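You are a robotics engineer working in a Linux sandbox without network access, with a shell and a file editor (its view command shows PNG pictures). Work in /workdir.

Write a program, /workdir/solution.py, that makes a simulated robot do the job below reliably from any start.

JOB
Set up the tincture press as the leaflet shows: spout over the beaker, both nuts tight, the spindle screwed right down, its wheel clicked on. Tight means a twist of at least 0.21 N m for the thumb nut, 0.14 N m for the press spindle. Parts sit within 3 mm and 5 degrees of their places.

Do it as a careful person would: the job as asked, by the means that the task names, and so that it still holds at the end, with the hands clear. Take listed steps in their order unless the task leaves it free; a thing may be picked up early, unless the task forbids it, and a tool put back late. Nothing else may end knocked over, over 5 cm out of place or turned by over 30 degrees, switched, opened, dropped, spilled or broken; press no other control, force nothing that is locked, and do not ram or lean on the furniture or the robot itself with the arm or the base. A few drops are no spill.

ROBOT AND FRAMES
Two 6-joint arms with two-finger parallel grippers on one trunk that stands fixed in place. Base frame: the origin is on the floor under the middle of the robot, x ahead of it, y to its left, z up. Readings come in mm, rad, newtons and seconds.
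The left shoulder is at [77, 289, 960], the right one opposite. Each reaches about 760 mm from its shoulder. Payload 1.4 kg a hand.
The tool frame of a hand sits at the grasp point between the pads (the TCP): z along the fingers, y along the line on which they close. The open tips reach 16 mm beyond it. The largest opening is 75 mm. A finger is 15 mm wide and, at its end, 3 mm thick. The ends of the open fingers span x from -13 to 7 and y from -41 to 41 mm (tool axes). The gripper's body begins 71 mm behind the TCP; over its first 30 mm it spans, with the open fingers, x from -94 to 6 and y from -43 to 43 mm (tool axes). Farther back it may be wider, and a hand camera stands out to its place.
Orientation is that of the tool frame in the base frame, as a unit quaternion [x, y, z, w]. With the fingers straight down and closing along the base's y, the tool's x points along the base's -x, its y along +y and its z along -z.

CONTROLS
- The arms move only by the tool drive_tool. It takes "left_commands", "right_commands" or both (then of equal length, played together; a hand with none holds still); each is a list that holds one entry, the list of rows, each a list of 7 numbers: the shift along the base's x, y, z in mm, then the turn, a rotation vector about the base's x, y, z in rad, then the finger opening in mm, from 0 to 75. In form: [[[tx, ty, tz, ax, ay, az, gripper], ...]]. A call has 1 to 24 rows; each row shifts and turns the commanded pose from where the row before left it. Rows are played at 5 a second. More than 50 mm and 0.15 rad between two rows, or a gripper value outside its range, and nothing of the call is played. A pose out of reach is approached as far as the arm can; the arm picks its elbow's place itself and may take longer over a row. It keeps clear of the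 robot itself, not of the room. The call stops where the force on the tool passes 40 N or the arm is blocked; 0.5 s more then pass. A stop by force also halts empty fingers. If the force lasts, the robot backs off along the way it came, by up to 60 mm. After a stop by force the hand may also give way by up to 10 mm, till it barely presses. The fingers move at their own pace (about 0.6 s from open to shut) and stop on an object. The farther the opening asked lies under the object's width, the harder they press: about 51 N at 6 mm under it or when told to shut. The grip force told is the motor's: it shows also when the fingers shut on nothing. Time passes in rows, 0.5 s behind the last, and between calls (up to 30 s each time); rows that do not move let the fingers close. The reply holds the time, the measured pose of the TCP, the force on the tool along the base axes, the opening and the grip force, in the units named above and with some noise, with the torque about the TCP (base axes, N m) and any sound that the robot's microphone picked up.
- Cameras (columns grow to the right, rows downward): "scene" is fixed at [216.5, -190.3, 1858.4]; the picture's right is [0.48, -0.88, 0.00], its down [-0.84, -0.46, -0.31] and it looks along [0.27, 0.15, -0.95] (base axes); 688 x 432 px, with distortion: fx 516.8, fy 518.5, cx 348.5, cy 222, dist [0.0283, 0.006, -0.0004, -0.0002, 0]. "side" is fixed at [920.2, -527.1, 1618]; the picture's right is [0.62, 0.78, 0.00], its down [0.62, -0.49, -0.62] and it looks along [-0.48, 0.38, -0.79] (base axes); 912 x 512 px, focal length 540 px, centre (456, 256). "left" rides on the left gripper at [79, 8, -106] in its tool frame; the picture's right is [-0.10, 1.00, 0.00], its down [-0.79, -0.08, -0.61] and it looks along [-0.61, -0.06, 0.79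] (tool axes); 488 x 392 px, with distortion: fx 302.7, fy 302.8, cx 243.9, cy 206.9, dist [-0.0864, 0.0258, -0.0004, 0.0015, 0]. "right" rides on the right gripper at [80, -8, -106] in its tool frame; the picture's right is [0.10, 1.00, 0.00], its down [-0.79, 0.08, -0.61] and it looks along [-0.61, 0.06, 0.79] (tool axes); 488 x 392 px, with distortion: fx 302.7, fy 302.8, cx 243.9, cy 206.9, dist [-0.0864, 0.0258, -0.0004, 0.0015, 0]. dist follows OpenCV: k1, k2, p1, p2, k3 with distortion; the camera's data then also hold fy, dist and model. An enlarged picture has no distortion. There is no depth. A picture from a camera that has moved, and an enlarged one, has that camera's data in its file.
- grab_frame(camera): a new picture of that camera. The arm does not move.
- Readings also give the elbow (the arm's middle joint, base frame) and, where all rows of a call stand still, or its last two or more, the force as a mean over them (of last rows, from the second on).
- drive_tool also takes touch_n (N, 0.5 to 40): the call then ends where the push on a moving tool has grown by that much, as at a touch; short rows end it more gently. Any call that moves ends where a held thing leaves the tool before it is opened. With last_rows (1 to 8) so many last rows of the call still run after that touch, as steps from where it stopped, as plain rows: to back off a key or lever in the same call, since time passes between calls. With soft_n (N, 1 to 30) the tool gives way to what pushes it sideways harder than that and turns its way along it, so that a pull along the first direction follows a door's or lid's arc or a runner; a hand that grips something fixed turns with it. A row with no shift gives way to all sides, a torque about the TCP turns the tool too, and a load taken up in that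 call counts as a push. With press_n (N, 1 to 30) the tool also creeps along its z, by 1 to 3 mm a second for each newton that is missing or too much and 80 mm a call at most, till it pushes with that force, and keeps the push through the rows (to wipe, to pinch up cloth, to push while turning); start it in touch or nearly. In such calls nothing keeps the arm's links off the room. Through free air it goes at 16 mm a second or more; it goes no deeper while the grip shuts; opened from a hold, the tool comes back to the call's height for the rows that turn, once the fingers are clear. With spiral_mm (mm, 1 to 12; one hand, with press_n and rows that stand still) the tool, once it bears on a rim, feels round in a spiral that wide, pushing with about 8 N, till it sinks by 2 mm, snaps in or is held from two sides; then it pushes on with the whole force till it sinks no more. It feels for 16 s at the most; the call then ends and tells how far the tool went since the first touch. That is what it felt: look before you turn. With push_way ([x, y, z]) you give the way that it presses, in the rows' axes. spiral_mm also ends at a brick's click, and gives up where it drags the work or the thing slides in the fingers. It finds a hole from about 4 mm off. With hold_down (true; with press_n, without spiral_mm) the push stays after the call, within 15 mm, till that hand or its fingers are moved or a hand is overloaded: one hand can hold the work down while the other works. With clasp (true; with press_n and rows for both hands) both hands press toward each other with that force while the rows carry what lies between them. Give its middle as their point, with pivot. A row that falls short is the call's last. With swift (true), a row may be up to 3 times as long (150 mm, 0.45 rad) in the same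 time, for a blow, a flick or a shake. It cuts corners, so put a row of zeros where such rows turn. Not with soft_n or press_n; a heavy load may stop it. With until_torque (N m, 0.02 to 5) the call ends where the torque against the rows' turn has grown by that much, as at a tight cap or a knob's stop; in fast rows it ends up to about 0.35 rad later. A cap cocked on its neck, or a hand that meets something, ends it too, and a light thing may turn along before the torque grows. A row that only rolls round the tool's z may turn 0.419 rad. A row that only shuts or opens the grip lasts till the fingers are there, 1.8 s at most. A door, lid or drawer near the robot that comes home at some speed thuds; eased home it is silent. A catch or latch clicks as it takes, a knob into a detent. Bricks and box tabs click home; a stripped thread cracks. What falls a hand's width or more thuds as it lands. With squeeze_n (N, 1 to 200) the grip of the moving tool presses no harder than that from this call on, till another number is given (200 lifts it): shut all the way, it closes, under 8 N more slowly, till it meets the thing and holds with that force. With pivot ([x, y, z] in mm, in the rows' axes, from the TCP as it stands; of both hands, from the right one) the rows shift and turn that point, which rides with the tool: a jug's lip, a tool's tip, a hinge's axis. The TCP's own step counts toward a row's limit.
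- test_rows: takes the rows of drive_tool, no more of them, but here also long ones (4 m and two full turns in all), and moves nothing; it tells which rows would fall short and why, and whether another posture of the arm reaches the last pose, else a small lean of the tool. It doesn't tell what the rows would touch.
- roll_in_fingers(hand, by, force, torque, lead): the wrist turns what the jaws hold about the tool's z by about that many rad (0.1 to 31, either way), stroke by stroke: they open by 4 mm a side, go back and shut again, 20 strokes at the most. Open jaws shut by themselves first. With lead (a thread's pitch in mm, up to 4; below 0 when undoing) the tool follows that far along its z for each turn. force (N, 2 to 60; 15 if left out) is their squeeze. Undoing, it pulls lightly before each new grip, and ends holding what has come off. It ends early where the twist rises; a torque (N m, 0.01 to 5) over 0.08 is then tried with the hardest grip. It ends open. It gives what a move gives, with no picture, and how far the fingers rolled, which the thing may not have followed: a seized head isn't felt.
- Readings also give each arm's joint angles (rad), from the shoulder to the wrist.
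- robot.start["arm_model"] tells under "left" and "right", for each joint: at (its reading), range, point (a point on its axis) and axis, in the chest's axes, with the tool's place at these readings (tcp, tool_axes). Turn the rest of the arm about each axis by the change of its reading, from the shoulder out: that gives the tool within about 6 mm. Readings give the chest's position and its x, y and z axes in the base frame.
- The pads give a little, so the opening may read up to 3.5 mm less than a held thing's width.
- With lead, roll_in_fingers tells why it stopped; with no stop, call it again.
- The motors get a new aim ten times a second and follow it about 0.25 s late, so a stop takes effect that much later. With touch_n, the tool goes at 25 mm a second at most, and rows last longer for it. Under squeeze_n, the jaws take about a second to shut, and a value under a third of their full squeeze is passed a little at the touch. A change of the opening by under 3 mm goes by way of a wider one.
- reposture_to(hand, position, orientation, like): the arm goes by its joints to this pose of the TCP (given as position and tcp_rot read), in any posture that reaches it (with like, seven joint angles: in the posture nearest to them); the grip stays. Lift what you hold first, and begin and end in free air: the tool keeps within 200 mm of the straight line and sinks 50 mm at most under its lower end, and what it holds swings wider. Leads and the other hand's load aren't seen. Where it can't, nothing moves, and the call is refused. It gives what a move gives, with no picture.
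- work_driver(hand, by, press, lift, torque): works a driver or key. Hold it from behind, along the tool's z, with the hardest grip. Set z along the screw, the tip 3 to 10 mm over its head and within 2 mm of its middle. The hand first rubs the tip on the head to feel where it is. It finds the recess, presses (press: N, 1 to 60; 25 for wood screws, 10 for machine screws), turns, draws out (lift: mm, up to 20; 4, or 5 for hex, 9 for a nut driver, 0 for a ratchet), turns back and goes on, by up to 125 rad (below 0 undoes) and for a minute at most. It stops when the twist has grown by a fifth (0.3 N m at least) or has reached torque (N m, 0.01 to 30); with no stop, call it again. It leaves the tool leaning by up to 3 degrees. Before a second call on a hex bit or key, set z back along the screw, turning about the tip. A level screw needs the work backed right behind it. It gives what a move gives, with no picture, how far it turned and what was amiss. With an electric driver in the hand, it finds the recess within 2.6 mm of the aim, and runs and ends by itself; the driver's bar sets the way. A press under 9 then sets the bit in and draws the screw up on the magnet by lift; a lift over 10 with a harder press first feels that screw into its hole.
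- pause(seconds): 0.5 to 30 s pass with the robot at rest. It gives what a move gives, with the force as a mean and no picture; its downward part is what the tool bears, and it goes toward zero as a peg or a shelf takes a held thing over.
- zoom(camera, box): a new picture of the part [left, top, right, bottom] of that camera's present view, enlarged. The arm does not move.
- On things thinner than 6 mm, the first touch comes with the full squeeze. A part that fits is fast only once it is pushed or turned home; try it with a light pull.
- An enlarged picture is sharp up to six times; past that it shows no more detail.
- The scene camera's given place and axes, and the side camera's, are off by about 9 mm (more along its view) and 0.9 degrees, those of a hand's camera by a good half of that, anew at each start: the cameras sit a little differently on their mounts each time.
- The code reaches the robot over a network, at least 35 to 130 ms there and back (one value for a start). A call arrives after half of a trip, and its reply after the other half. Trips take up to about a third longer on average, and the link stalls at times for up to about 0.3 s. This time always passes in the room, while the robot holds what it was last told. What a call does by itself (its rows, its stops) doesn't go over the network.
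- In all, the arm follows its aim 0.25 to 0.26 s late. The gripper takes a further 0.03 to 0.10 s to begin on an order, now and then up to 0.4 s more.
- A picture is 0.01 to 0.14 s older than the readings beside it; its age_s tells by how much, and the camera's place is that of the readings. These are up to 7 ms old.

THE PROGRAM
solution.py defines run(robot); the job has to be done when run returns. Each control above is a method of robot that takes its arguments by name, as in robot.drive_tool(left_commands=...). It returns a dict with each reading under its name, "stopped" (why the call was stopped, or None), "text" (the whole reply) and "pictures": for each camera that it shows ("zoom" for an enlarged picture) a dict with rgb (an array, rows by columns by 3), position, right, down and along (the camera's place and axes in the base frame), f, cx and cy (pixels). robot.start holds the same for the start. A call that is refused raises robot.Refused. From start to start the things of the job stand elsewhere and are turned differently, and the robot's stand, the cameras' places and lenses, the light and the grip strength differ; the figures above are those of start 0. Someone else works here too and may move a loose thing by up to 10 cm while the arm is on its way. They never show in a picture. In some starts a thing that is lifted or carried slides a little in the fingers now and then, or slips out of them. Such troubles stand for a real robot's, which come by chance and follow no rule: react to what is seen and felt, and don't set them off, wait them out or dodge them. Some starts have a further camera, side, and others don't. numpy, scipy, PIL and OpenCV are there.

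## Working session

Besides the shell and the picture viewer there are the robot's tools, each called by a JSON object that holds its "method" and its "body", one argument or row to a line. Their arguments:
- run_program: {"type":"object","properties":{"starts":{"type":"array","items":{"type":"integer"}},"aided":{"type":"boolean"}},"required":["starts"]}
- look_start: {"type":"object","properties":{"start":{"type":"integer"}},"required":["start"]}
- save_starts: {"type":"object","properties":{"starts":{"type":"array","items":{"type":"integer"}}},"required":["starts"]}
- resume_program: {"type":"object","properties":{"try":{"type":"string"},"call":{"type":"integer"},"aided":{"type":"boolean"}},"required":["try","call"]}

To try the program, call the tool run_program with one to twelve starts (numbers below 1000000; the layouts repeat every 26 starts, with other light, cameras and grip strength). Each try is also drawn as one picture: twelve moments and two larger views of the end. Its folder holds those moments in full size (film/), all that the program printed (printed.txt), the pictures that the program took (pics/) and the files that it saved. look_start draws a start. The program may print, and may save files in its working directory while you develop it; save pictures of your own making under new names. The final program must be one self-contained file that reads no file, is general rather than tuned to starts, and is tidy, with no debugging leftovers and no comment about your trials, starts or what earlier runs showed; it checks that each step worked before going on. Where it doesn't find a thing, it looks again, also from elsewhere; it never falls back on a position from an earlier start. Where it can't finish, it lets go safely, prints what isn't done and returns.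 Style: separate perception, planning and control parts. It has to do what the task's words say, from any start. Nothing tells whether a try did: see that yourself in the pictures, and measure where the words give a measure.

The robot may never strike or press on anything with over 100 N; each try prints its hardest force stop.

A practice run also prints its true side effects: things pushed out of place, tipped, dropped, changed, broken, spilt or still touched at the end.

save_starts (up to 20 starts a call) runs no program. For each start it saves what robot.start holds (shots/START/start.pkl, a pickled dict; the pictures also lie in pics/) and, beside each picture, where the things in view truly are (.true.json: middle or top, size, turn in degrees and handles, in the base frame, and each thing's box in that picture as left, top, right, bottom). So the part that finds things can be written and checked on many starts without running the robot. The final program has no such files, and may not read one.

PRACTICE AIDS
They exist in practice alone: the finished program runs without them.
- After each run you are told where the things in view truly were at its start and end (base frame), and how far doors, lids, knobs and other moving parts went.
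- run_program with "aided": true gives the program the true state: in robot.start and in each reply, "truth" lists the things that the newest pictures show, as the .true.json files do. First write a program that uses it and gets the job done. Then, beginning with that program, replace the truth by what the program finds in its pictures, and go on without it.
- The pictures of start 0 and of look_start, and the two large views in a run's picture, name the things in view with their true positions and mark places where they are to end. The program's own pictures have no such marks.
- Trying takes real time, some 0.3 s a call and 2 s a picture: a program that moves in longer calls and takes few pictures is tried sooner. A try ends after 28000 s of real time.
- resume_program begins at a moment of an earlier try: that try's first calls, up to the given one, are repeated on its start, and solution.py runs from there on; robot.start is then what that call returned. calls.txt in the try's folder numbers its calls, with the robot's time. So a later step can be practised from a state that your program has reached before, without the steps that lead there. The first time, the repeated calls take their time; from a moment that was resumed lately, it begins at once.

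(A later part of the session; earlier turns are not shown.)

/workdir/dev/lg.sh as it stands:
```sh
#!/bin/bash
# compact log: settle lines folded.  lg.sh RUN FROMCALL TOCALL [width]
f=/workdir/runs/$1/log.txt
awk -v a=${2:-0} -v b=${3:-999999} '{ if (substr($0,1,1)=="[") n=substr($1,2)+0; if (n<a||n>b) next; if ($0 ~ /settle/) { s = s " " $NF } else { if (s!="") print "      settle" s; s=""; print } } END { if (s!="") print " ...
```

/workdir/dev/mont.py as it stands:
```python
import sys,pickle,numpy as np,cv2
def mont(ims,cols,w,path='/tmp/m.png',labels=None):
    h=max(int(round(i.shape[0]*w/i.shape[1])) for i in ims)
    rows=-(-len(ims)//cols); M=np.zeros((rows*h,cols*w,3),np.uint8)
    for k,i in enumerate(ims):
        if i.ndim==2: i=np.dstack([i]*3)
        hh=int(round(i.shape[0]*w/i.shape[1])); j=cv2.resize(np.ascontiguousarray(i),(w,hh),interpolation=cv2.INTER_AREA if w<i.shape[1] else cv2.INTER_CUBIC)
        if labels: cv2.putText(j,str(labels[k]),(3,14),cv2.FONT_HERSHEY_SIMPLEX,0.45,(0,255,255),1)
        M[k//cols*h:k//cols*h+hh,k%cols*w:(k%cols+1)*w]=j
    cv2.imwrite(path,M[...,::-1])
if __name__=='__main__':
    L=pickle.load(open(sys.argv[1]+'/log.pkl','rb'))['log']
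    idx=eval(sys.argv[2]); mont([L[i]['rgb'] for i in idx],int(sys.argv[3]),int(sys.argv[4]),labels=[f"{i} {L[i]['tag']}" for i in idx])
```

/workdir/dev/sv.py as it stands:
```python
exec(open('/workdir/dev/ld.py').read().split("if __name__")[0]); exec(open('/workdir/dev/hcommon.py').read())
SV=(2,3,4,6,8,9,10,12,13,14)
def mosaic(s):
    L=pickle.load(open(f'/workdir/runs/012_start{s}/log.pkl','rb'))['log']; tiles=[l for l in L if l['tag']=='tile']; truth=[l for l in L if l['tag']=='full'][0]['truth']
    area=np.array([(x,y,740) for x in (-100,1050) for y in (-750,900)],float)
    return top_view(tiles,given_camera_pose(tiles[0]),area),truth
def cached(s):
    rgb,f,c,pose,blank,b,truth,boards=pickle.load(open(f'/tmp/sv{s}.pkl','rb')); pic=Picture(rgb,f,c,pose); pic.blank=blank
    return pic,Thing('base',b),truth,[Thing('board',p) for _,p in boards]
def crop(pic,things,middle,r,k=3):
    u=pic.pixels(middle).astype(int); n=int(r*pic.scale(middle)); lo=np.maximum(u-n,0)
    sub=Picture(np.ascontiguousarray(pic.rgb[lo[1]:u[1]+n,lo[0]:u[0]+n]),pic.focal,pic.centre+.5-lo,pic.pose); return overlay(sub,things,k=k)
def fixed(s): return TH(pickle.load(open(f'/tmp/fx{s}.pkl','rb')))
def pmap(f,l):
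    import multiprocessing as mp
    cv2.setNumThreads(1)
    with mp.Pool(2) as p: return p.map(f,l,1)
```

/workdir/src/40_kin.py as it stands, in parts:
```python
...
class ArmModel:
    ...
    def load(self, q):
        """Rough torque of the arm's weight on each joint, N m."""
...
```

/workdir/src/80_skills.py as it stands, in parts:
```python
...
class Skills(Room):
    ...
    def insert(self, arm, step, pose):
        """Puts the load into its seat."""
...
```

View /tmp/m.png

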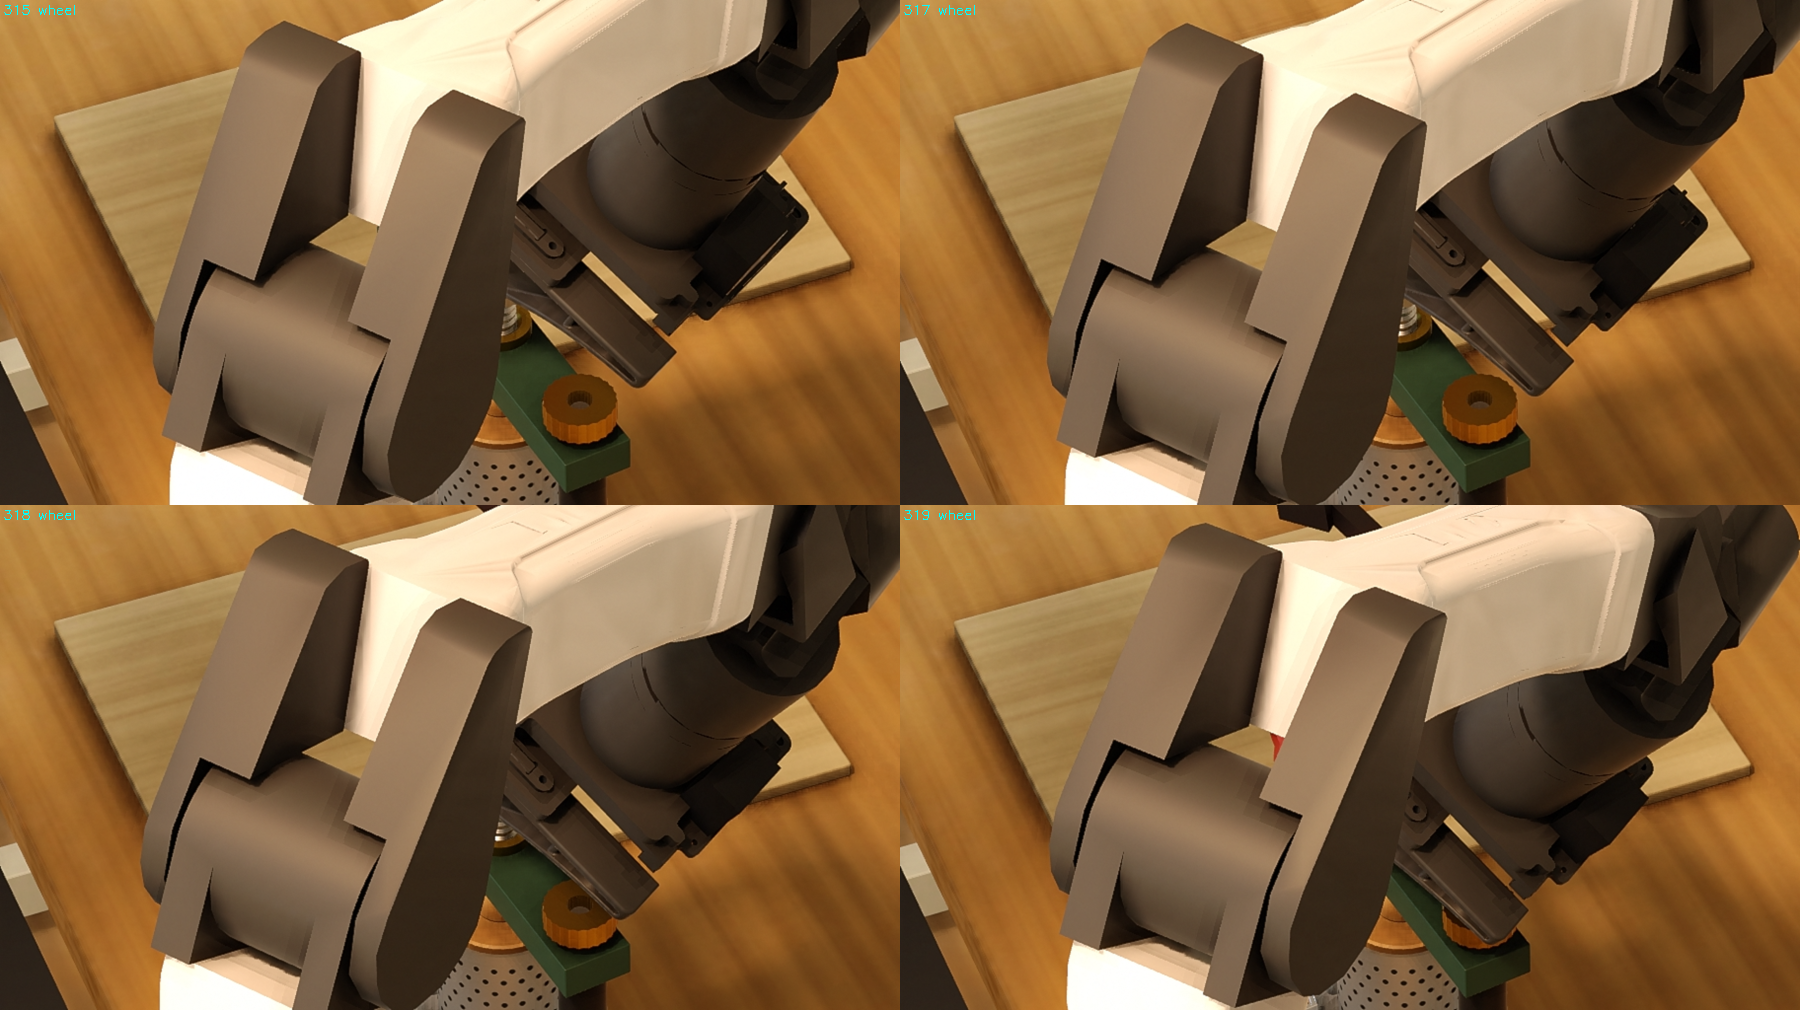

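```bash
cd /workdir; cat > /tmp/w.py <<'E'
import sys; sys.path.insert(0,'/workdir/dev')
from ld import *
old=pickle.load(open('runs/010_start0/log.pkl','rb'))['log']
print(old[30].keys())
ims=[]
for i in (30,31,54,55):
    e=old[i]; pc=e.get('pictures',e); pc=pc.get('zoom',pc); print(pc.keys() if i==30 else '', pc['along'],pc['position'],pc['f'])
    ims.append(cv2.resize(pc['rgb'],None,fx=2,fy=2,interpolation=cv2.INTER_CUBIC))
mont(ims,2,800)
E
python3 /tmp/w.py
```

```text
dict_keys(['position', 'right', 'down', 'along', 'f', 'cx', 'cy', 'age_s', 'rgb', 'cam', 'tag', 'box', 'read', 'truth'])
dict_keys(['position', 'right', 'down', 'along', 'f', 'cx', 'cy', 'age_s', 'rgb', 'cam', 'tag', 'box', 'read', 'truth']) [-0.48  0.38 -0.79] [ 920.2 -527.1 1618. ] 3241.9
 [ 0.27  0.15 -0.95] [ 216.5 -190.3 1858.4] 3104.0
 [ 0.26  0.81 -0.53] [ 255.2 -570.1 1060.4] 1069.3
 [ 0.62  0.02 -0.79] [ 224.  -325.3 1100. ] 982.6
```

View /tmp/m.png

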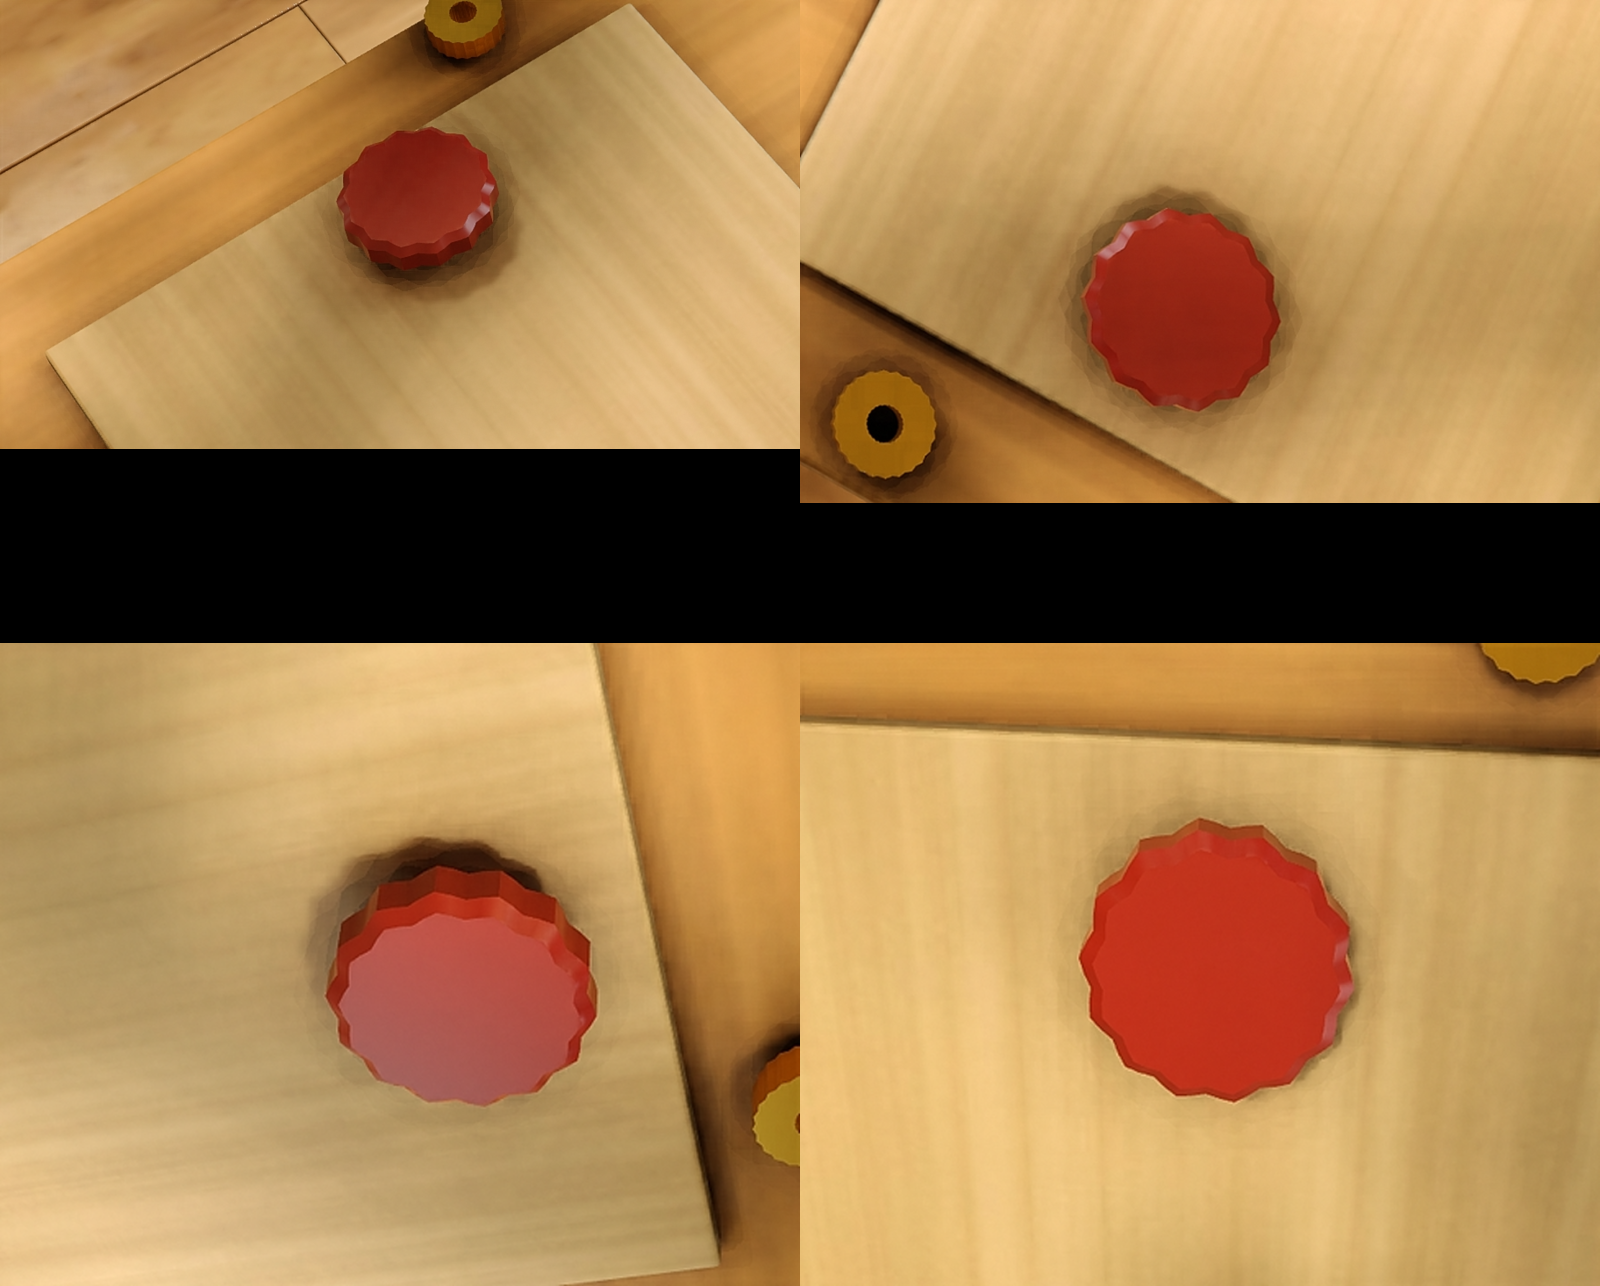

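```bash
cd /workdir; for r in 019_start1 020_start1 021_start1 022_start27 022_start53 023_start1 023_start53 023_start79 024_start1 024_start13 024_start52; do echo "== $r"; grep -E "take |hover|entered|DONE|SETBACK|wiggled" runs/$r/log.txt | sed -E 's/ +/ /g; s/\[ /[/g; s/ \]/]/g' | awk '/take/{printf "\n%s:", $5} /hover/{gsub(/[\[\]]/,""); printf " h(%s,%s)", $8,$9} /entered/{gsub(/[\[\]]/,""); printf ">(%s,%s,%s)", $8,$9,$10} /wiggled/{printf " W"} /DONE/{printf " OK"} /SETBACK/{printf " SB"}' | cut -c1-260 | grep -v "^$" | grep "h("; done
```

```text
== 019_start1
== 020_start1
== 021_start1
nut: h(0.4,0.1)
== 022_start27
beaker: h(-0.1,-0.1)>(2.3,0.6,1.2)
strainer: h(0.2,0.2)>(0.2,-0.9,7.)
pan: h(0.1,0.3)>(-0.,-0.9,0.2)
== 022_start53
beaker: h(-0.4,-0.3)>(0.9,0.4,0.4)
strainer: h(0.1,-0.1)>(0.9,-1.,7.8)
pan: h(-0.5,-0.5)>(0.4,-0.6,-0.5)
basket: h(0.2,-0.4)>(0.5,-1.7,0.3)
pouch: h(-1.,-0.8)>(2.4,0.3,49.9) h(-0.5,-0.1)>(3.6,1.6,48.) h(-1.3,-0.4)>(2.6,1.1,49.5) h(-0.4,-0.1)>(2.1,1.,49.6) W W W h(-1.8,-0.7)>(1.5,0.4,49.4) h(3.,1.5)>(6.8,3.2,47.6)
== 023_start1
beaker: h(0.2,-0.3)>(1.3,0.4,0.3)
== 023_start53
beaker: h(0.2,-1.)>(1.,0.1,0.3)
== 023_start79
== 024_start1
beaker: h(0.6,-0.3)>(-0.2,-0.2,0.7) OK
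strainer: h(0.1,-0.1)>(-2.1,0.4,7.4) h(-0.1,-0.5)>(-0.7,-0.4,7.) h(1.1,-0.7)>(-0.1,-0.5,7.6) h(-0.9,0.5)>(-1.8,0.3,7.) OK
pan: h(-0.5,-0.9)>(0.9,0.3,0.5) OK
basket: h(0.7,0.2)>(0.5,-0.8,-0.) OK
pouch: h(-1.2,-0.1)>(1.4,1.9,48.2) OK
ram: h(0.3,-0.4)>(-2.4,1.,4.5) h(1.1,-0.3)>(-1.2,1.4,3.8) W h(1.6,-0.6)>(-0.6,0.7,6.4) W h(-0.2,0.)>(-1.4,0.6,8.4) h(2.,-0.8)>(-1.2,1.4,5.2) W h(-1.,0.4)>(-2.1,1.2,5.9) W SB
ram: h(0.3,-0.4)>(2.,1.8,4.7) h(0.4,-1.2)>(1.5,0.9,6.1) h(0.5,-2.)>(2.,0.5,6.7) h(-0.5,-0.9)>(1.5,0.8,5.8) h(0.2,-2.5)>(0.4,-2.3,13.6) W h(-0.1,0.6)>(1.,1.3,5.9) SB
ram: h(-0.1,-1.6)>(1.9,0.3,6.7) OK
sleeve: h(-0.2,-0.1)>(-0.,-0.4,76.6) h(-0.9,0.3)>(-1.6,0.4,83.1) OK
sleeve: h(-1.5,0.8)>(-1.1,1.2,82.4) OK
bar: h(0.1,0.5)>(-1.,0.8,16.7) OK
nut: h(0.7,-0.4)>(1.5,-0.1,6.4) OK
nut: h(-0.4,0.)>(-0.9,0.,9.3) OK
spindle: h(2.,1.7)>(1.,-0.2,17.8) OK
wheel: h(1.5,-1.)>(2.9,-2.9,8.7) W SB SB SB SB SB SB SB SB
== 024_start13
beaker: h(-0.2,-0.1)>(1.1,0.1,-0.6) OK
strainer: h(0.1,0.)>(-2.6,0.7,6.4) h(0.4,-0.1)>(-0.7,0.2,6.) OK
pan: h(2.1,-0.5)>(0.3,0.,0.2) OK
basket: h(-1.5,0.5)>(0.1,-0.3,4.2) W W W h(-2.2,1.3)>(-2.6,0.5,6.9) W W W h(-2.1,0.9)>(-2.3,1.2,1.8) h(-3.2,3.)>(-4.6,5.2,-0.9) h(-0.3,1.4)>(-1.6,1.7,-1.1) OK
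pouch: h(0.5,0.4)>(-1.3,-1.3,46.3) h(0.7,0.6)>(-0.6,-0.6,48.) OK
ram: h(0.7,-0.)>(-3.,-1.2,2.7) OK
sleeve: h(0.2,0.1)>(0.4,-0.6,76.5) h(-0.1,0.3)>(0.4,-0.2,76.2) h(1.2,0.5)>(2.,0.2,76.) h(-0.2,0.2)>(1.5,0.1,76.6) h(3.,1.7)>(2.9,1.1,77.7) h(0.1,0.)>(1.1,0.,76.4) SB
sleeve: h(2.3,-2.5)>(3.9,-4.5,85.7) h(1.2,-0.8)>(2.1,-2.7,86.4) W h(2.8,0.4)>(4.,-2.,85.9) W h(-0.5,-2.)>(0.6,-3.4,86.1) W h(4.4,-1.7)>(4.3,-1.8,86.5) W h(-0.6,-1.6)>(-0.3,-1.6,76.8) OK
sleeve: h(-0.7,-1.9)>(-1.1,-4.,84.3) h(-1.3,-1.4)>(-2.6,-2.6,84.2) W h(-0.,-2.)>(-0.3,-1.9,85.) W OK
bar: h(0.3,-0.7)>(0.2,-0.7,17.1) W OK
nut: h(-0.1,0.6)>(-1.3,-1.6,10.1) h(-1.5,-2.3)>(-3.6,-4.,9.1) h(-0.1,-0.9)>(-1.8,-3.6,9.2) h(-0.6,-1.9)>(-1.5,-2.3,9.7) h(1.4,1.9)>(-1.,-0.3,9.) OK
nut: h(-1.1,0.9)>(-1.2,1.1,9.8) h(0.6,-0.3)>(1.,-0.2,8.) SB SB SB SB SB SB SB SB
== 024_start52
beaker: h(0.,-0.1)>(-1.,0.4,-0.9) OK
strainer: h(0.3,0.)>(0.7,0.3,10.2) OK
pan: h(-0.3,-2.1)>(0.4,-0.7,3.4) h(-1.5,-3.1)>(-0.9,-1.5,1.) OK SB SB
```

```bash
cd /workdir; grep -E "stroke|creep|seen|TROUBLE" runs/024_start1/log.txt | sed -E 's/ +/ /g; s/\[ /[/g; s/ r[0-9]+\]/]/; s/ \]/]/g' | grep -v seen | cut -c1-150 | awk 'NR>8' | head -120
```

```text
[682 t997] stroke True [4. -12.3 -15. -2.1 -1. 1.2] [6.4 4.7 2.] Mz 0.03 lag6 20.5 28.70
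[688 t1013] stroke True [0. -9. -6.5 -1.9 -0.8 0.7] [5.8 3.8 2.6] Mz 0.09 lag6 13.3 28.70
[695 t1029] stroke True [-1.7 -11.7 -10.2 -1.5 -1. 0.5] [5.4 3.4 3.3] Mz 0.09 lag6 15.1 28.60
[702 t1046] stroke True [1.6 -10.8 -8.3 -1.3 -0.8 1.5] [7.4 4.1 3.1] Mz 0.11 lag6 12.8 28.80
[709 t1056] TROUBLE stopped in row 4 (right hand): the torque grew by the amount asked; the commanded pose is now the measured one
[709 t1056] stroke False [15.2 -2.9 -2846.8 0.1 0.6 1.4] [1.9 3.3 3.] Mz -0.12 lag6 0.0 28.70
[709 t1056] creep at height -0.22
[711 t1058] creep 25 turned 1 lag6 29 Mz 0.08 [-2.1 -3.2 0.1] []
[712 t1060] creep 50 turned 11 lag6 43 Mz 0.20 [-2.4 -3.1 0.5] []
[713 t1061] creep 75 turned 30 lag6 49 Mz 0.22 [-2.5 -3.7 -0.7] []
[714 t1062] creep 100 turned 53 lag6 51 Mz 0.31 [-3. -4.7 0.1] []
[715 t1063] creep 125 turned 66 lag6 62 Mz 0.30 [-2.2 -2.7 -0.4] []
[716 t1065] creep 150 turned 96 lag6 57 Mz 0.24 [-4. -3.4 -0.5] []
[717 t1066] creep 175 turned 114 lag6 65 Mz 0.40 [-3.9 -4. 0.1] []
[718 t1067] creep 200 turned 138 lag6 65 Mz 0.39 [-2. -2.9 -0.5] []
[719 t1068] creep 225 turned 155 lag6 72 Mz 0.46 [-4.8 -5. 0.1] []
[747 t1106] stroke True [-2.2 -1.7 -17.7 -1.2 -1.9 -2.3] [-4.6 -10.7 -3.4] Mz 0.12 lag6 24.5 29.10
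[761 t1137] stroke True [-3.2 -23.8 4.2 -2.2 1.1 0.] [5.6 -4.5 1.2] Mz 0.10 lag6 4.0 28.50
[767 t1151] stroke True [-9.5 -29.1 -0.6 -3.8 1. -1.1] [4.9 -4.3 2.5] Mz 0.08 lag6 -3.7 28.70
[774 t1167] stroke True [-3.6 -29.2 0.6 -5.3 0.9 -0.9] [4.3 -4.9 3.] Mz 0.10 lag6 -6.1 28.60
[780 t1183] stroke True [-2.2 -24. 2.4 -4.1 0.9 0.1] [4.3 -3.3 2.] Mz 0.08 lag6 -3.3 28.70
[787 t1199] stroke True [-8.6 -33.8 -1. -5.2 0.7 -1.1] [1. 0.4 -0.1] Mz 0.04 lag6 -5.9 28.70
[794 t1214] stroke True [-9.4 -30.1 4.4 -4.1 0.9 -1.3] [5.7 -6.6 2.6] Mz 0.07 lag6 0.9 28.30
[801 t1228] stroke True [-12.1 -27.4 2.3 -5.2 0.8 -1.1] [3.9 -4.7 3.4] Mz 0.09 lag6 -6.2 28.30
[808 t1245] stroke True [-15.2 -31. -0.5 -5.8 0.6 -1.5] [3.6 -4.7 2.5] Mz 0.10 lag6 -9.3 29.00
[815 t1260] stroke True [-12.3 -32.5 -1.7 -5.4 0.6 -0.9] [4.5 -5. 2.] Mz 0.08 lag6 -8.3 28.40
[822 t1275] stroke True [-10.7 -29.2 -0.6 -3.7 0.2 -1.2] [0. -1.6 0.5] Mz 0.07 lag6 -3.8 28.60
[829 t1290] stroke True [-16.1 -31.4 -1.9 -5.8 0.4 -0.8] [2.2 -1.3 1.] Mz 0.00 lag6 -10.6 28.60
[836 t1303] TROUBLE stopped in row 9 (left hand): the torque grew by the amount asked; the commanded pose is now the measured one
[836 t1303] stroke False [-7.4 -18.4 -2238.4 1.7 3.3 -0.7] [1.7 -0.9 1.5] Mz -0.15 lag6 0.0 28.60
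[836 t1303] creep at height -0.60
[838 t1306] creep 25 turned 5 lag6 -26 Mz 0.13 [-3.4 2.9 0.3] []
[839 t1307] creep 50 turned 17 lag6 -36 Mz 0.23 [-4.5 3.3 0.] []
[840 t1308] creep 75 turned 30 lag6 -48 Mz 0.25 [-3.9 2.8 -0.6] []
[841 t1309] creep 100 turned 51 lag6 -51 Mz 0.26 [-3.9 2.5 0.2] []
[842 t1310] creep 125 turned 79 lag6 -47 Mz 0.35 [-3.4 3.4 -1.] []
[843 t1312] creep 150 turned 93 lag6 -58 Mz 0.36 [-4.1 2.3 0.2] []
[844 t1313] creep 175 turned 120 lag6 -55 Mz 0.37 [-3.7 1.5 -0.4] []
[845 t1314] creep 200 turned 138 lag6 -61 Mz 0.41 [-2.2 1.4 -0.5] []
[880 t1367] stroke True [-0.2 -0.4 -23.3 1.2 -1.5 1.7] [-2.9 -7. -4.5] Mz 0.07 lag6 28.6 27.30
[895 t1398] stroke True [-9.9 0.9 -15. -0.8 0.3 1.1] [-3.7 2.3 -0.2] Mz 0.10 lag6 -26.9 27.60
[901 t1412] stroke True [-7.4 6.4 -16.7 0.8 0.4 1.6] [-7.6 4.8 -1.] Mz 0.07 lag6 -26.5 27.60
[907 t1428] stroke True [-3.9 8.5 -16.5 0.7 0.5 -0.4] [-6.7 4.3 -0.2] Mz 0.10 lag6 -24.7 27.30
[913 t1442] stroke True [-7.2 10.3 -20.6 1.2 0.1 2.] [-3.8 2.6 -0.1] Mz 0.08 lag6 -31.2 27.10
[920 t1457] stroke True [-3.3 10.2 -15.8 1.9 0.5 2.1] [-6.4 3.5 0.3] Mz 0.10 lag6 -23.5 27.00
[927 t1473] stroke True [-13.4 6.1 -18.2 1.1 0.6 -1.5] [-4.2 1.8 0.1] Mz 0.08 lag6 -26.4 27.20
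[934 t1490] stroke True [-12.3 5. -21.9 0.9 0.3 -1.5] [-4.6 3.5 -0.5] Mz 0.13 lag6 -29.6 27.10
[941 t1502] TROUBLE stopped in row 8 (left hand): the torque grew by the amount asked; the commanded pose is now the measured one
[941 t1502] stroke False [-588.6 -22.5 -2244.6 -6. -2.7 -1.9] [-0.5 0.4 -0.6] Mz -0.11 lag6 0.0 27.30
[941 t1502] creep at height 1.78
[943 t1504] creep 25 turned 4 lag6 -26 Mz 0.20 [0.4 -1.5 2.2] []
[944 t1505] creep 50 turned 15 lag6 -40 Mz 0.28 [3.2 -3.2 4.5] []
[945 t1506] creep 75 turned 39 lag6 -41 Mz 0.28 [-1.3 0. -0.4] []
[946 t1508] creep 100 turned 62 lag6 -43 Mz 0.31 [4.9 -4.6 2.2] []
[947 t1509] creep 125 turned 88 lag6 -41 Mz 0.30 [-1.3 -0.8 2.3] []
[948 t1510] creep 150 turned 114 lag6 -41 Mz 0.31 [0.4 -0.9 0.] []
[949 t1511] creep 175 turned 135 lag6 -45 Mz 0.29 [-0.8 0. -0.2] []
[950 t1513] creep 200 turned 155 lag6 -50 Mz 0.32 [-2.2 1.2 0.3] []
[951 t1514] creep 225 turned 160 lag6 -70 Mz 0.58 [3.4 -4.2 4.5] []
```

```bash
cd /workdir; for r in 024_start1 024_start13 024_start52; do echo "== $r"; grep -E "take |between|inserted|placed|on thread|DONE" runs/$r/log.txt | sed -E 's/ +/ /g; s/\[ /[/g; s/ \]/]/g' | awk '/take/{printf "\n%s t%d:", $5,$10} /between/{gsub(/[\[\]]/,""); printf " b%s(%s)", $5,$11} /inserted/{gsub(/[\[\]]/,""); printf " i(%s,%s,%s)", $8,$9,$10} /on thread/{gsub(/[\[\]]/,""); printf " t(%s,%s,%s)", $9,$10,$11} /placed/{gsub(/[\[\]]/,""); printf " P%s(%d,%d|%s,%s,%s)", $5,$6,$7,$9,$10,$11} /DONE/{printf " OK"} ' | cut -c1-260 | grep -v "^$"; done; grep -h DONE runs/024_start1/log.txt | cut -c1-160
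```

```text
== 024_start1
beaker t12: b0.85(-0.5) i(-0.6,0.1,1.) P0.85(-7,-6|0.,-0.1,0.4) OK
strainer t0: b0.60(-0.6) i(-2.7,-1.1,1.) i(-2.7,-1.2,0.9) i(-2.7,0.,1.) i(-2.1,-0.,0.9) P0.67(5,7|-2.,-0.,1.4) OK
pan t0: b0.45(-0.6) i(0.6,0.8,1.5) P0.42(10,11|0.7,-0.4,0.5) OK
basket t0: b0.72(-0.3) i(0.3,-0.6,0.6) P0.71(1,-3|0.3,-0.6,0.8) OK
pouch t34: b0.45(-2.3) i(2.1,0.9,29.6) P0.56(-4,-6|1.7,-0.8,1.1) OK
ram t0: b0.71(-0.6) i(-0.5,0.6,2.7) i(-1.1,-0.2,2.7) i(-0.6,0.8,2.8) i(-1.9,0.1,2.8) i(-0.8,-0.,3.) i(-0.3,0.7,2.6)
ram t12: b0.75(-0.4) i(0.4,0.1,2.4) i(1.,0.6,2.3) i(1.,0.4,2.3) i(1.1,0.4,2.2) i(0.6,0.9,2.6) i(0.8,0.3,2.1)
ram t24: b0.83(-0.9) i(1.1,-0.,1.8) P0.77(10,0|1.,-0.1,1.7) OK
sleeve t-15: b0.72(0.7) i(2.3,-0.7,-1.7) i(2.1,-0.9,-1.8) P0.68(3,11|1.4,-0.8,-1.3) OK
sleeve t-30: b0.83(0.9) i(-0.2,-0.2,-0.1) P0.77(5,9|-0.4,0.,-0.3) OK
bar t-15: b0.75(-0.2) i(0.2,0.3,1.2) P0.74(-2,-7|0.7,0.3,-0.3) OK
nut t0: b0.53(0.) t(1.1,0.,7.1) P0.52(-3,-21|0.9,-0.5,6.6) P0.55(-36,-2|0.2,-1.1,-0.9) OK
nut t-30: b0.60(0.6) t(-1.5,-0.4,9.7) P0.53(-7,-22|0.4,-0.,7.4) P0.57(-7,-28|-0.1,-0.9,-0.2) OK
spindle t-30: b0.47(5.9) t(-0.3,0.1,18.9) P0.57(-7,-6|-0.6,0.2,14.8) P0.58(-7,-4|0.1,0.,-1.2) OK
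wheel t24: b0.24(0.7) P0.14(25,1|-9.9,-0.3,0.4) P0.16(4,-7|4.7,-7.6,2.)
== 024_start13
bar t-15: b0.78(0.1)
beaker t12: b0.81(-0.2) i(0.6,0.4,0.5) P0.83(-12,-2|0.6,0.4,0.6) OK
strainer t0: b0.62(0.2) i(-4.4,0.9,1.6) i(-2.3,-0.1,1.5) P0.62(10,3|-1.9,0.1,1.7) OK
pan t-30: b0.50(0.6) i(0.5,0.6,0.8) P0.45(-15,-1|0.6,0.7,0.) OK
basket t-15: b0.65(1.4) i(-4.9,0.5,5.5) i(-2.,-0.7,3.9) i(5.9,0.1,-1.4) i(-3.2,4.5,-0.1) i(-2.,-1.,0.7) P0.63(2,17|-1.7,-0.7,0.3) OK
pouch t34: b0.43(1.1) i(2.6,-5.3,32.4) i(3.5,0.1,32.6) P0.59(11,-3|0.2,1.4,1.) OK
ram t0: b0.70(0.3) i(-0.,0.2,1.4) P0.76(19,-9|-0.,0.6,2.2) OK
sleeve t12: b0.59(0.4) i(0.4,-0.3,2.1) i(0.1,-0.2,2.7) i(-0.2,-0.5,2.1) i(0.1,-0.2,2.9) i(0.1,-0.3,2.4) i(0.1,-0.3,3.7)
sleeve t-15: b0.80(0.4) i(3.7,-4.7,86.9) i(3.,-2.3,86.9) i(4.4,-2.3,87.) i(1.5,-2.8,86.8) i(4.3,-1.5,87.) i(-1.3,-0.7,1.6) P0.78(-2,3|-0.8,-0.5,1.1) OK
sleeve t45: b0.65(-0.3)
sleeve t-30: b0.87(-0.8) i(-0.7,-4.5,86.6) i(1.1,-5.2,85.6) i(0.1,-0.7,0.1) P0.81(0,0|0.3,-0.8,0.2) OK
bar t-30: b0.78(1.) i(-2.,0.8,0.7) P0.73(-7,4|-2.1,0.7,0.8) OK
nut t0: b0.65(1.1) t(-1.8,-1.8,10.5) t(-4.3,-4.,10.4) t(-1.7,-3.5,10.2) t(-2.,-2.3,10.4) t(-1.3,-0.5,10.2) P0.60(-2,-8|-0.1,0.7,9.2) P0.58(-16,13|-1.3,0.,-1.9) OK
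nut t-15: b0.58(-0.) t(-2.4,2.7,11.2) t(1.4,1.1,8.2)
== 024_start52
basket t0:
pouch t0: b0.59(-0.)
beaker t-30: b0.74(-0.2) i(-0.8,-0.,-0.7) P0.93(-3,-2|-1.1,0.2,-0.4) OK
strainer t-30: b0.51(0.) i(1.4,0.5,0.9) P0.64(0,22|1.,0.3,1.2) OK
pan t-15:
pan t-30:
pan t-30:
pan t-30:
pan t-30:
pan t-15: b0.66(0.7)
pan t-30:
pan t-30: b0.52(0.8)
pan t-30: b0.53(0.5) i(-1.6,1.6,3.5) i(-0.4,-0.,1.8) P0.51(-24,-4|-0.4,-0.2,-1.) OK
basket t45:
basket t45:
basket t-45:
basket t-58: b0.33(8.8)
basket t-45:
basket t-45:
[93 t198 r405] DONE beaker in its ring TRUE [275, 38, 775] [754, 796] y-107 t0 want [268.7  33.7 775. ] #29
[154 t264 r550] DONE strainer on the beaker TRUE [274, 39, 793] [782, 805] y141 t0 want [268.7  33.7 792.9] #59
[178 t294 r603] DONE pan on the pedestal TRUE [332, 44, 822] [810, 833] y-84 t0 want [326.7  39.9 821.5] #71
[207 t330 r665] DONE basket in the pan TRUE [344, 46, 848] [820, 876] y-151 t0 want [338.9  41.3 848. ] #83
[241 t383 r746] DONE pouch in the basket TRUE [345, 47, 842] [820, 864] y-131 t0 want [338.9  41.3 842. ] #95
[499 t696 r1307] DONE ram on the pouch TRUE [344, 47, 881] [864, 898] y-21 t0 want [338.9  41.3 881. ] #189
[541 t755 r1417] DONE first sleeve on its post TRUE [352, -20, 873] [844, 902] y138 t0 want [346.  -24.7 872.8] #207
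[569 t790 r1485] DONE second sleeve on its post TRUE [337, 112, 873] [844, 902] y-147 t0 want [331.8 107.2 872.8] #219
[600 t826 r1551] DONE bar on the posts TRUE [344, 47, 913] [902, 923] y97 t0 want [338.9  41.3 912.3] #231
[725 t1071 r2054] DONE first nut tight TRUE [352, -19, 926] [918, 934] y72 t0 want [346.  -24.7 925.4] #258
[851 t1317 r2545] DONE second nut tight TRUE [337, 112, 926] [918, 934] y-164 t0 want [331.8 107.2 925. ] #285
[957 t1517 r2854] DONE spindle screwed down TRUE [344, 47, 932] [899, 966] y-13 t0 want [338.9  41.3 933.3] #308
```

```bash
cd /workdir; dev/lg.sh 024_start52 0 120 210 | grep -vE "sight|settle|mount" | head -40; cat dev/dry.py
```

```text
[11 t10] camera scene [-2.7 -9.6 -0. 0. 0. 2.2]
[11 t10] found beaker 0.89 [303. 305. 769.] l0 sleeve 0.87 [322. -117. 769.] l0 basket 0.82 [398. 7. 768.] l0 sleeve 0.80 [563. -188. 769.] l0 bar 0.80 [516. -491. 750.] l0 nut 0.67 [277. -276. 748.] l0 ram 0.6
[31 t75] cal left [-1.3, 2.4, -13.8, -6.6, -28.6, -6.0, 0.0, 0.4, 1.6, 8.2, 6.1, 0.0, 2.7, 0.0, 0.0, 0.0, 1.5, 0.9, -0.1, 2.4, 0.0, 0.9, 0.3, -1.0, 5.3, -2.8, 0.0, 0.2, 0.0, 0.6, 0.6, 0.1, -0.5] [540.5 -13.1 74
[54 t128] cal right [-7.5, 0.5, 3.7, -24.9, -14.1, -43.7, 0.0, 0.1, 1.3, 10.0, 6.8, 0.0, 2.1, 0.0, 0.0, 0.0, 1.4, 0.4, -1.2, -0.7, 0.0, 0.4, 0.1, -1.5, -6.3, -4.3, 0.0, -0.2, -0.3, 1.4, 1.0, -0.1, -1.0] [543. -
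[65 t136] check beaker 0.88 [-0. -0. -0.]
[65 t136] check sleeve 0.88 [-0. -0.1 0.]
[65 t136] check basket 0.82 [0. -0.1 0.1]
[65 t136] check sleeve 0.80 [-0. -0. 0.]
[65 t136] check bar 0.82 [0. 0.1 0.1]
[65 t136] check nut 0.67 [-0. 0. 0.]
[65 t136] check ram 0.67 [-0. -0.1 0.1]
[65 t136] check spindle 0.61 [0. 0. 0.]
[65 t136] check pouch 0.65 [-0.2 0.1 -0.1]
[65 t136] check strainer 0.62 [0.1 -0. -0.]
[65 t136] check nut 0.59 [0. -0.1 -0.]
[65 t136] check pan 0.56 [-0.4 -0.1 0.8]
[65 t136] check press 0.71 [0.1 -0.1 0. 0.1 -0. 0.] #15
[65 t136] found of ['wheel'] #16
[71 t136] camera side [-8.9 -2.8 -2. -3. 1.6 2.4]
[71 t136] found wheel 0.64 [345. -337. 760.] l0 of ['wheel'] #17
[71 t136] CHECKPOINT surveyed 71
[71 t136] transfer basket to [468.7 318.3 748.] lean 0.00
[71 t136] take basket left cost 0.69 tilt -0.00 open 75.00 back [0. 0. 45.]
[74 t171] inspect basket 0.11 shift [-10.5 -39.5 -0.8] at [385.6 -32.5 767.2] lean 1.06 TRUE [379, -71, 768] [740, 796] y-167 t0 #18
[74 t171] SETBACK the basket is not where it was
[85 t180] check beaker 0.88 [-0. -0. -0.]
[85 t180] check sleeve 0.87 [0. -0.1 0.]
[85 t180] check sleeve 0.80 [-0. -0. 0.]
[85 t180] check bar 0.83 [0. 0.1 0.1]
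[85 t180] check nut 0.67 [-0. 0. 0.]
[85 t180] check ram 0.66 [-0. -0.1 0.1]
[85 t180] check spindle 0.60 [0. 0. 0.]
[85 t180] check pouch 0.71 [-0.1 0. -0.1]
[85 t180] check strainer 0.62 [0.1 -0. -0.]
[85 t180] check nut 0.59 [0. -0.1 -0.]
[85 t180] check pan 0.56 [-0.4 -0.1 0.8]
[85 t180] check wheel 0.31 [-0.1 -0.6 -0.]
[85 t180] check press 0.71 [0.1 -0.1 -0.1 0.1 -0. 0.] #19
[85 t180] found basket 0.83 [382. -72. 768.] l0 of ['basket', 'wheel'] #20
[91 t180] found wheel 0.66 [345. -337. 760.] l1 of ['wheel'] #21
exec(open('/workdir/dev/sv.py').read())
def layout(s):
    T=layout_truth(s) if s!=10 else layout_truth(s)+[dict(name='basket parts board',centre=[0,0,0],yaw=0,tilt=0)]; th=from_truth(T); tl=[t for t in T if KIND.get(t['name'])]
    parts=[x for x in th if x.kind in RESTS]
    if s==10: th=[x for x in th if x.kind!='board']; tl=[t for t in tl if KIND[t['name']]!='board']; th+=fixed(10); tl+=[dict(tilt=0)]*len(fixed(10))
    for x,t in zip(th,tl):
        if x.kind=='leaflet': x.pose=x.pose@spin('z',np.pi*(x.pose[:3,1]@place(x.pose)<0))
        if x.kind=='board': x.pose=x.pose@spin('z',np.pi*(x.pose[:3,1]@place(x.pose)<0))
    for x,t in zip(th,tl):
        if x.kind in RESTS and t['tilt']>60: x.pose=shift(*t['centre'][:2],t['foot_top_z'][0])@resting_poses(x.kind,np.pi/2,spin('z',np.radians([LY])))[0]; x.pose=rest(x,[y for y in th if y.kind=='board'],False)
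        elif x.kind in RESTS and t['tilt']>3: x.pose=rest(x,[y for y in th if y.kind=='board'])
    return th,parts
LY=40
def one(s):
    t0=time.time(); th,parts=layout(s); base=[x for x in th if x.kind=='base'][0]; txt=f'{s}: n={len(parts)} '
    models={k:ArmModel(k,USUAL_ERROR) for k in ('left','right')}
    obst=lambda *o:[x for x in th if x not in o]+[TRUNK]
    def put(part,way): part.pose=way.end; part.pose=rest(part,th)
    txt+='awk %.1f '%awkwardness(models,base.pose)
    for _ in range(2):
      if awkwardness(models,base.pose)>2.5:
        pull=plan_pull(models,base,obst(),parts)
        if not pull: txt+='NOPULL '; break
        txt+='pull %s %s tilt%d blk %s '%(pull.side,pull.way[:2].round(),np.degrees(np.pi-lean(pull.tool)),[b.kind for b in pull.blockers])
        for b in pull.blockers:
            fin=cheapest_first((g.cost+tilt_cost(g.tools[0]),k,g) for k in models for g in grips(b.kind))
            ghosts=lambda spots:np.min([norm(np.maximum(abs(apply(inverse(p),spots)[:,:2])-[88,69],0),axis=1) for p in pull.poses],0)>b.shape.spread+45
            way=plan_regrasp(models,b,fin,obst(b),ghosts)
            if way: put(b,way)
            else: txt+='NOCLEAR '
        base.pose=pull.poses[8]; txt+='-> %.1f (%ds) '%(awkwardness(models,base.pose),time.time()-t0)
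    for st in STEPS:
        c=[p for p in parts if p.kind==st.kind]
        if not c: txt+='|?'+st.kind; th.append(Thing(st.kind,base.pose@st.seat)); continue
        part=c[0]; parts.remove(part); seat=base.pose@st.seat; txt+='|'+st.kind[:4]
        for _ in range(5):
            fin=finishing_grips(models,st,seat,obst(part))
            if not fin: txt+=' NOFIN'; break
            if not upright(part):
                way=plan_righting(models,part,obst(part)); txt+=' right'
                if not way: txt+=' NONE'; break
                txt+='%d'%np.degrees(lean(way.end)); put(part,way); continue
            d=cheapest_pick(models,part,fin,obst(part))
            if d:
                txt+=' %s%d c%d'%(d[1][0],np.degrees(np.arctan2(-d[2].grip.tools[0,0,2],-d[2].grip.tools[0,2,2])).round(),d[0])
                if st.torque: txt+=' s%d'%np.degrees(put_at(models[d[1]],st,seat,d[2].grip.tools[0],d[2].grip.width,obst(part))[2])
                break
            way=plan_regrasp(models,part,fin,obst(part)); txt+=' re'
            if not way: txt+=' NONE'; pickle.dump(([(x.kind,x.pose) for x in obst(part)],part.kind,part.pose,seat,STEPS.index(st)),open(f'/tmp/none{s}{part.kind}.pkl','wb')); break
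            put(part,way)
        part.pose=seat
    print(txt,'%ds'%(time.time()-t0),flush=True)
if __name__=='__main__': pmap(one,range(16) if len(sys.argv)<2 else eval(sys.argv[1]))
```

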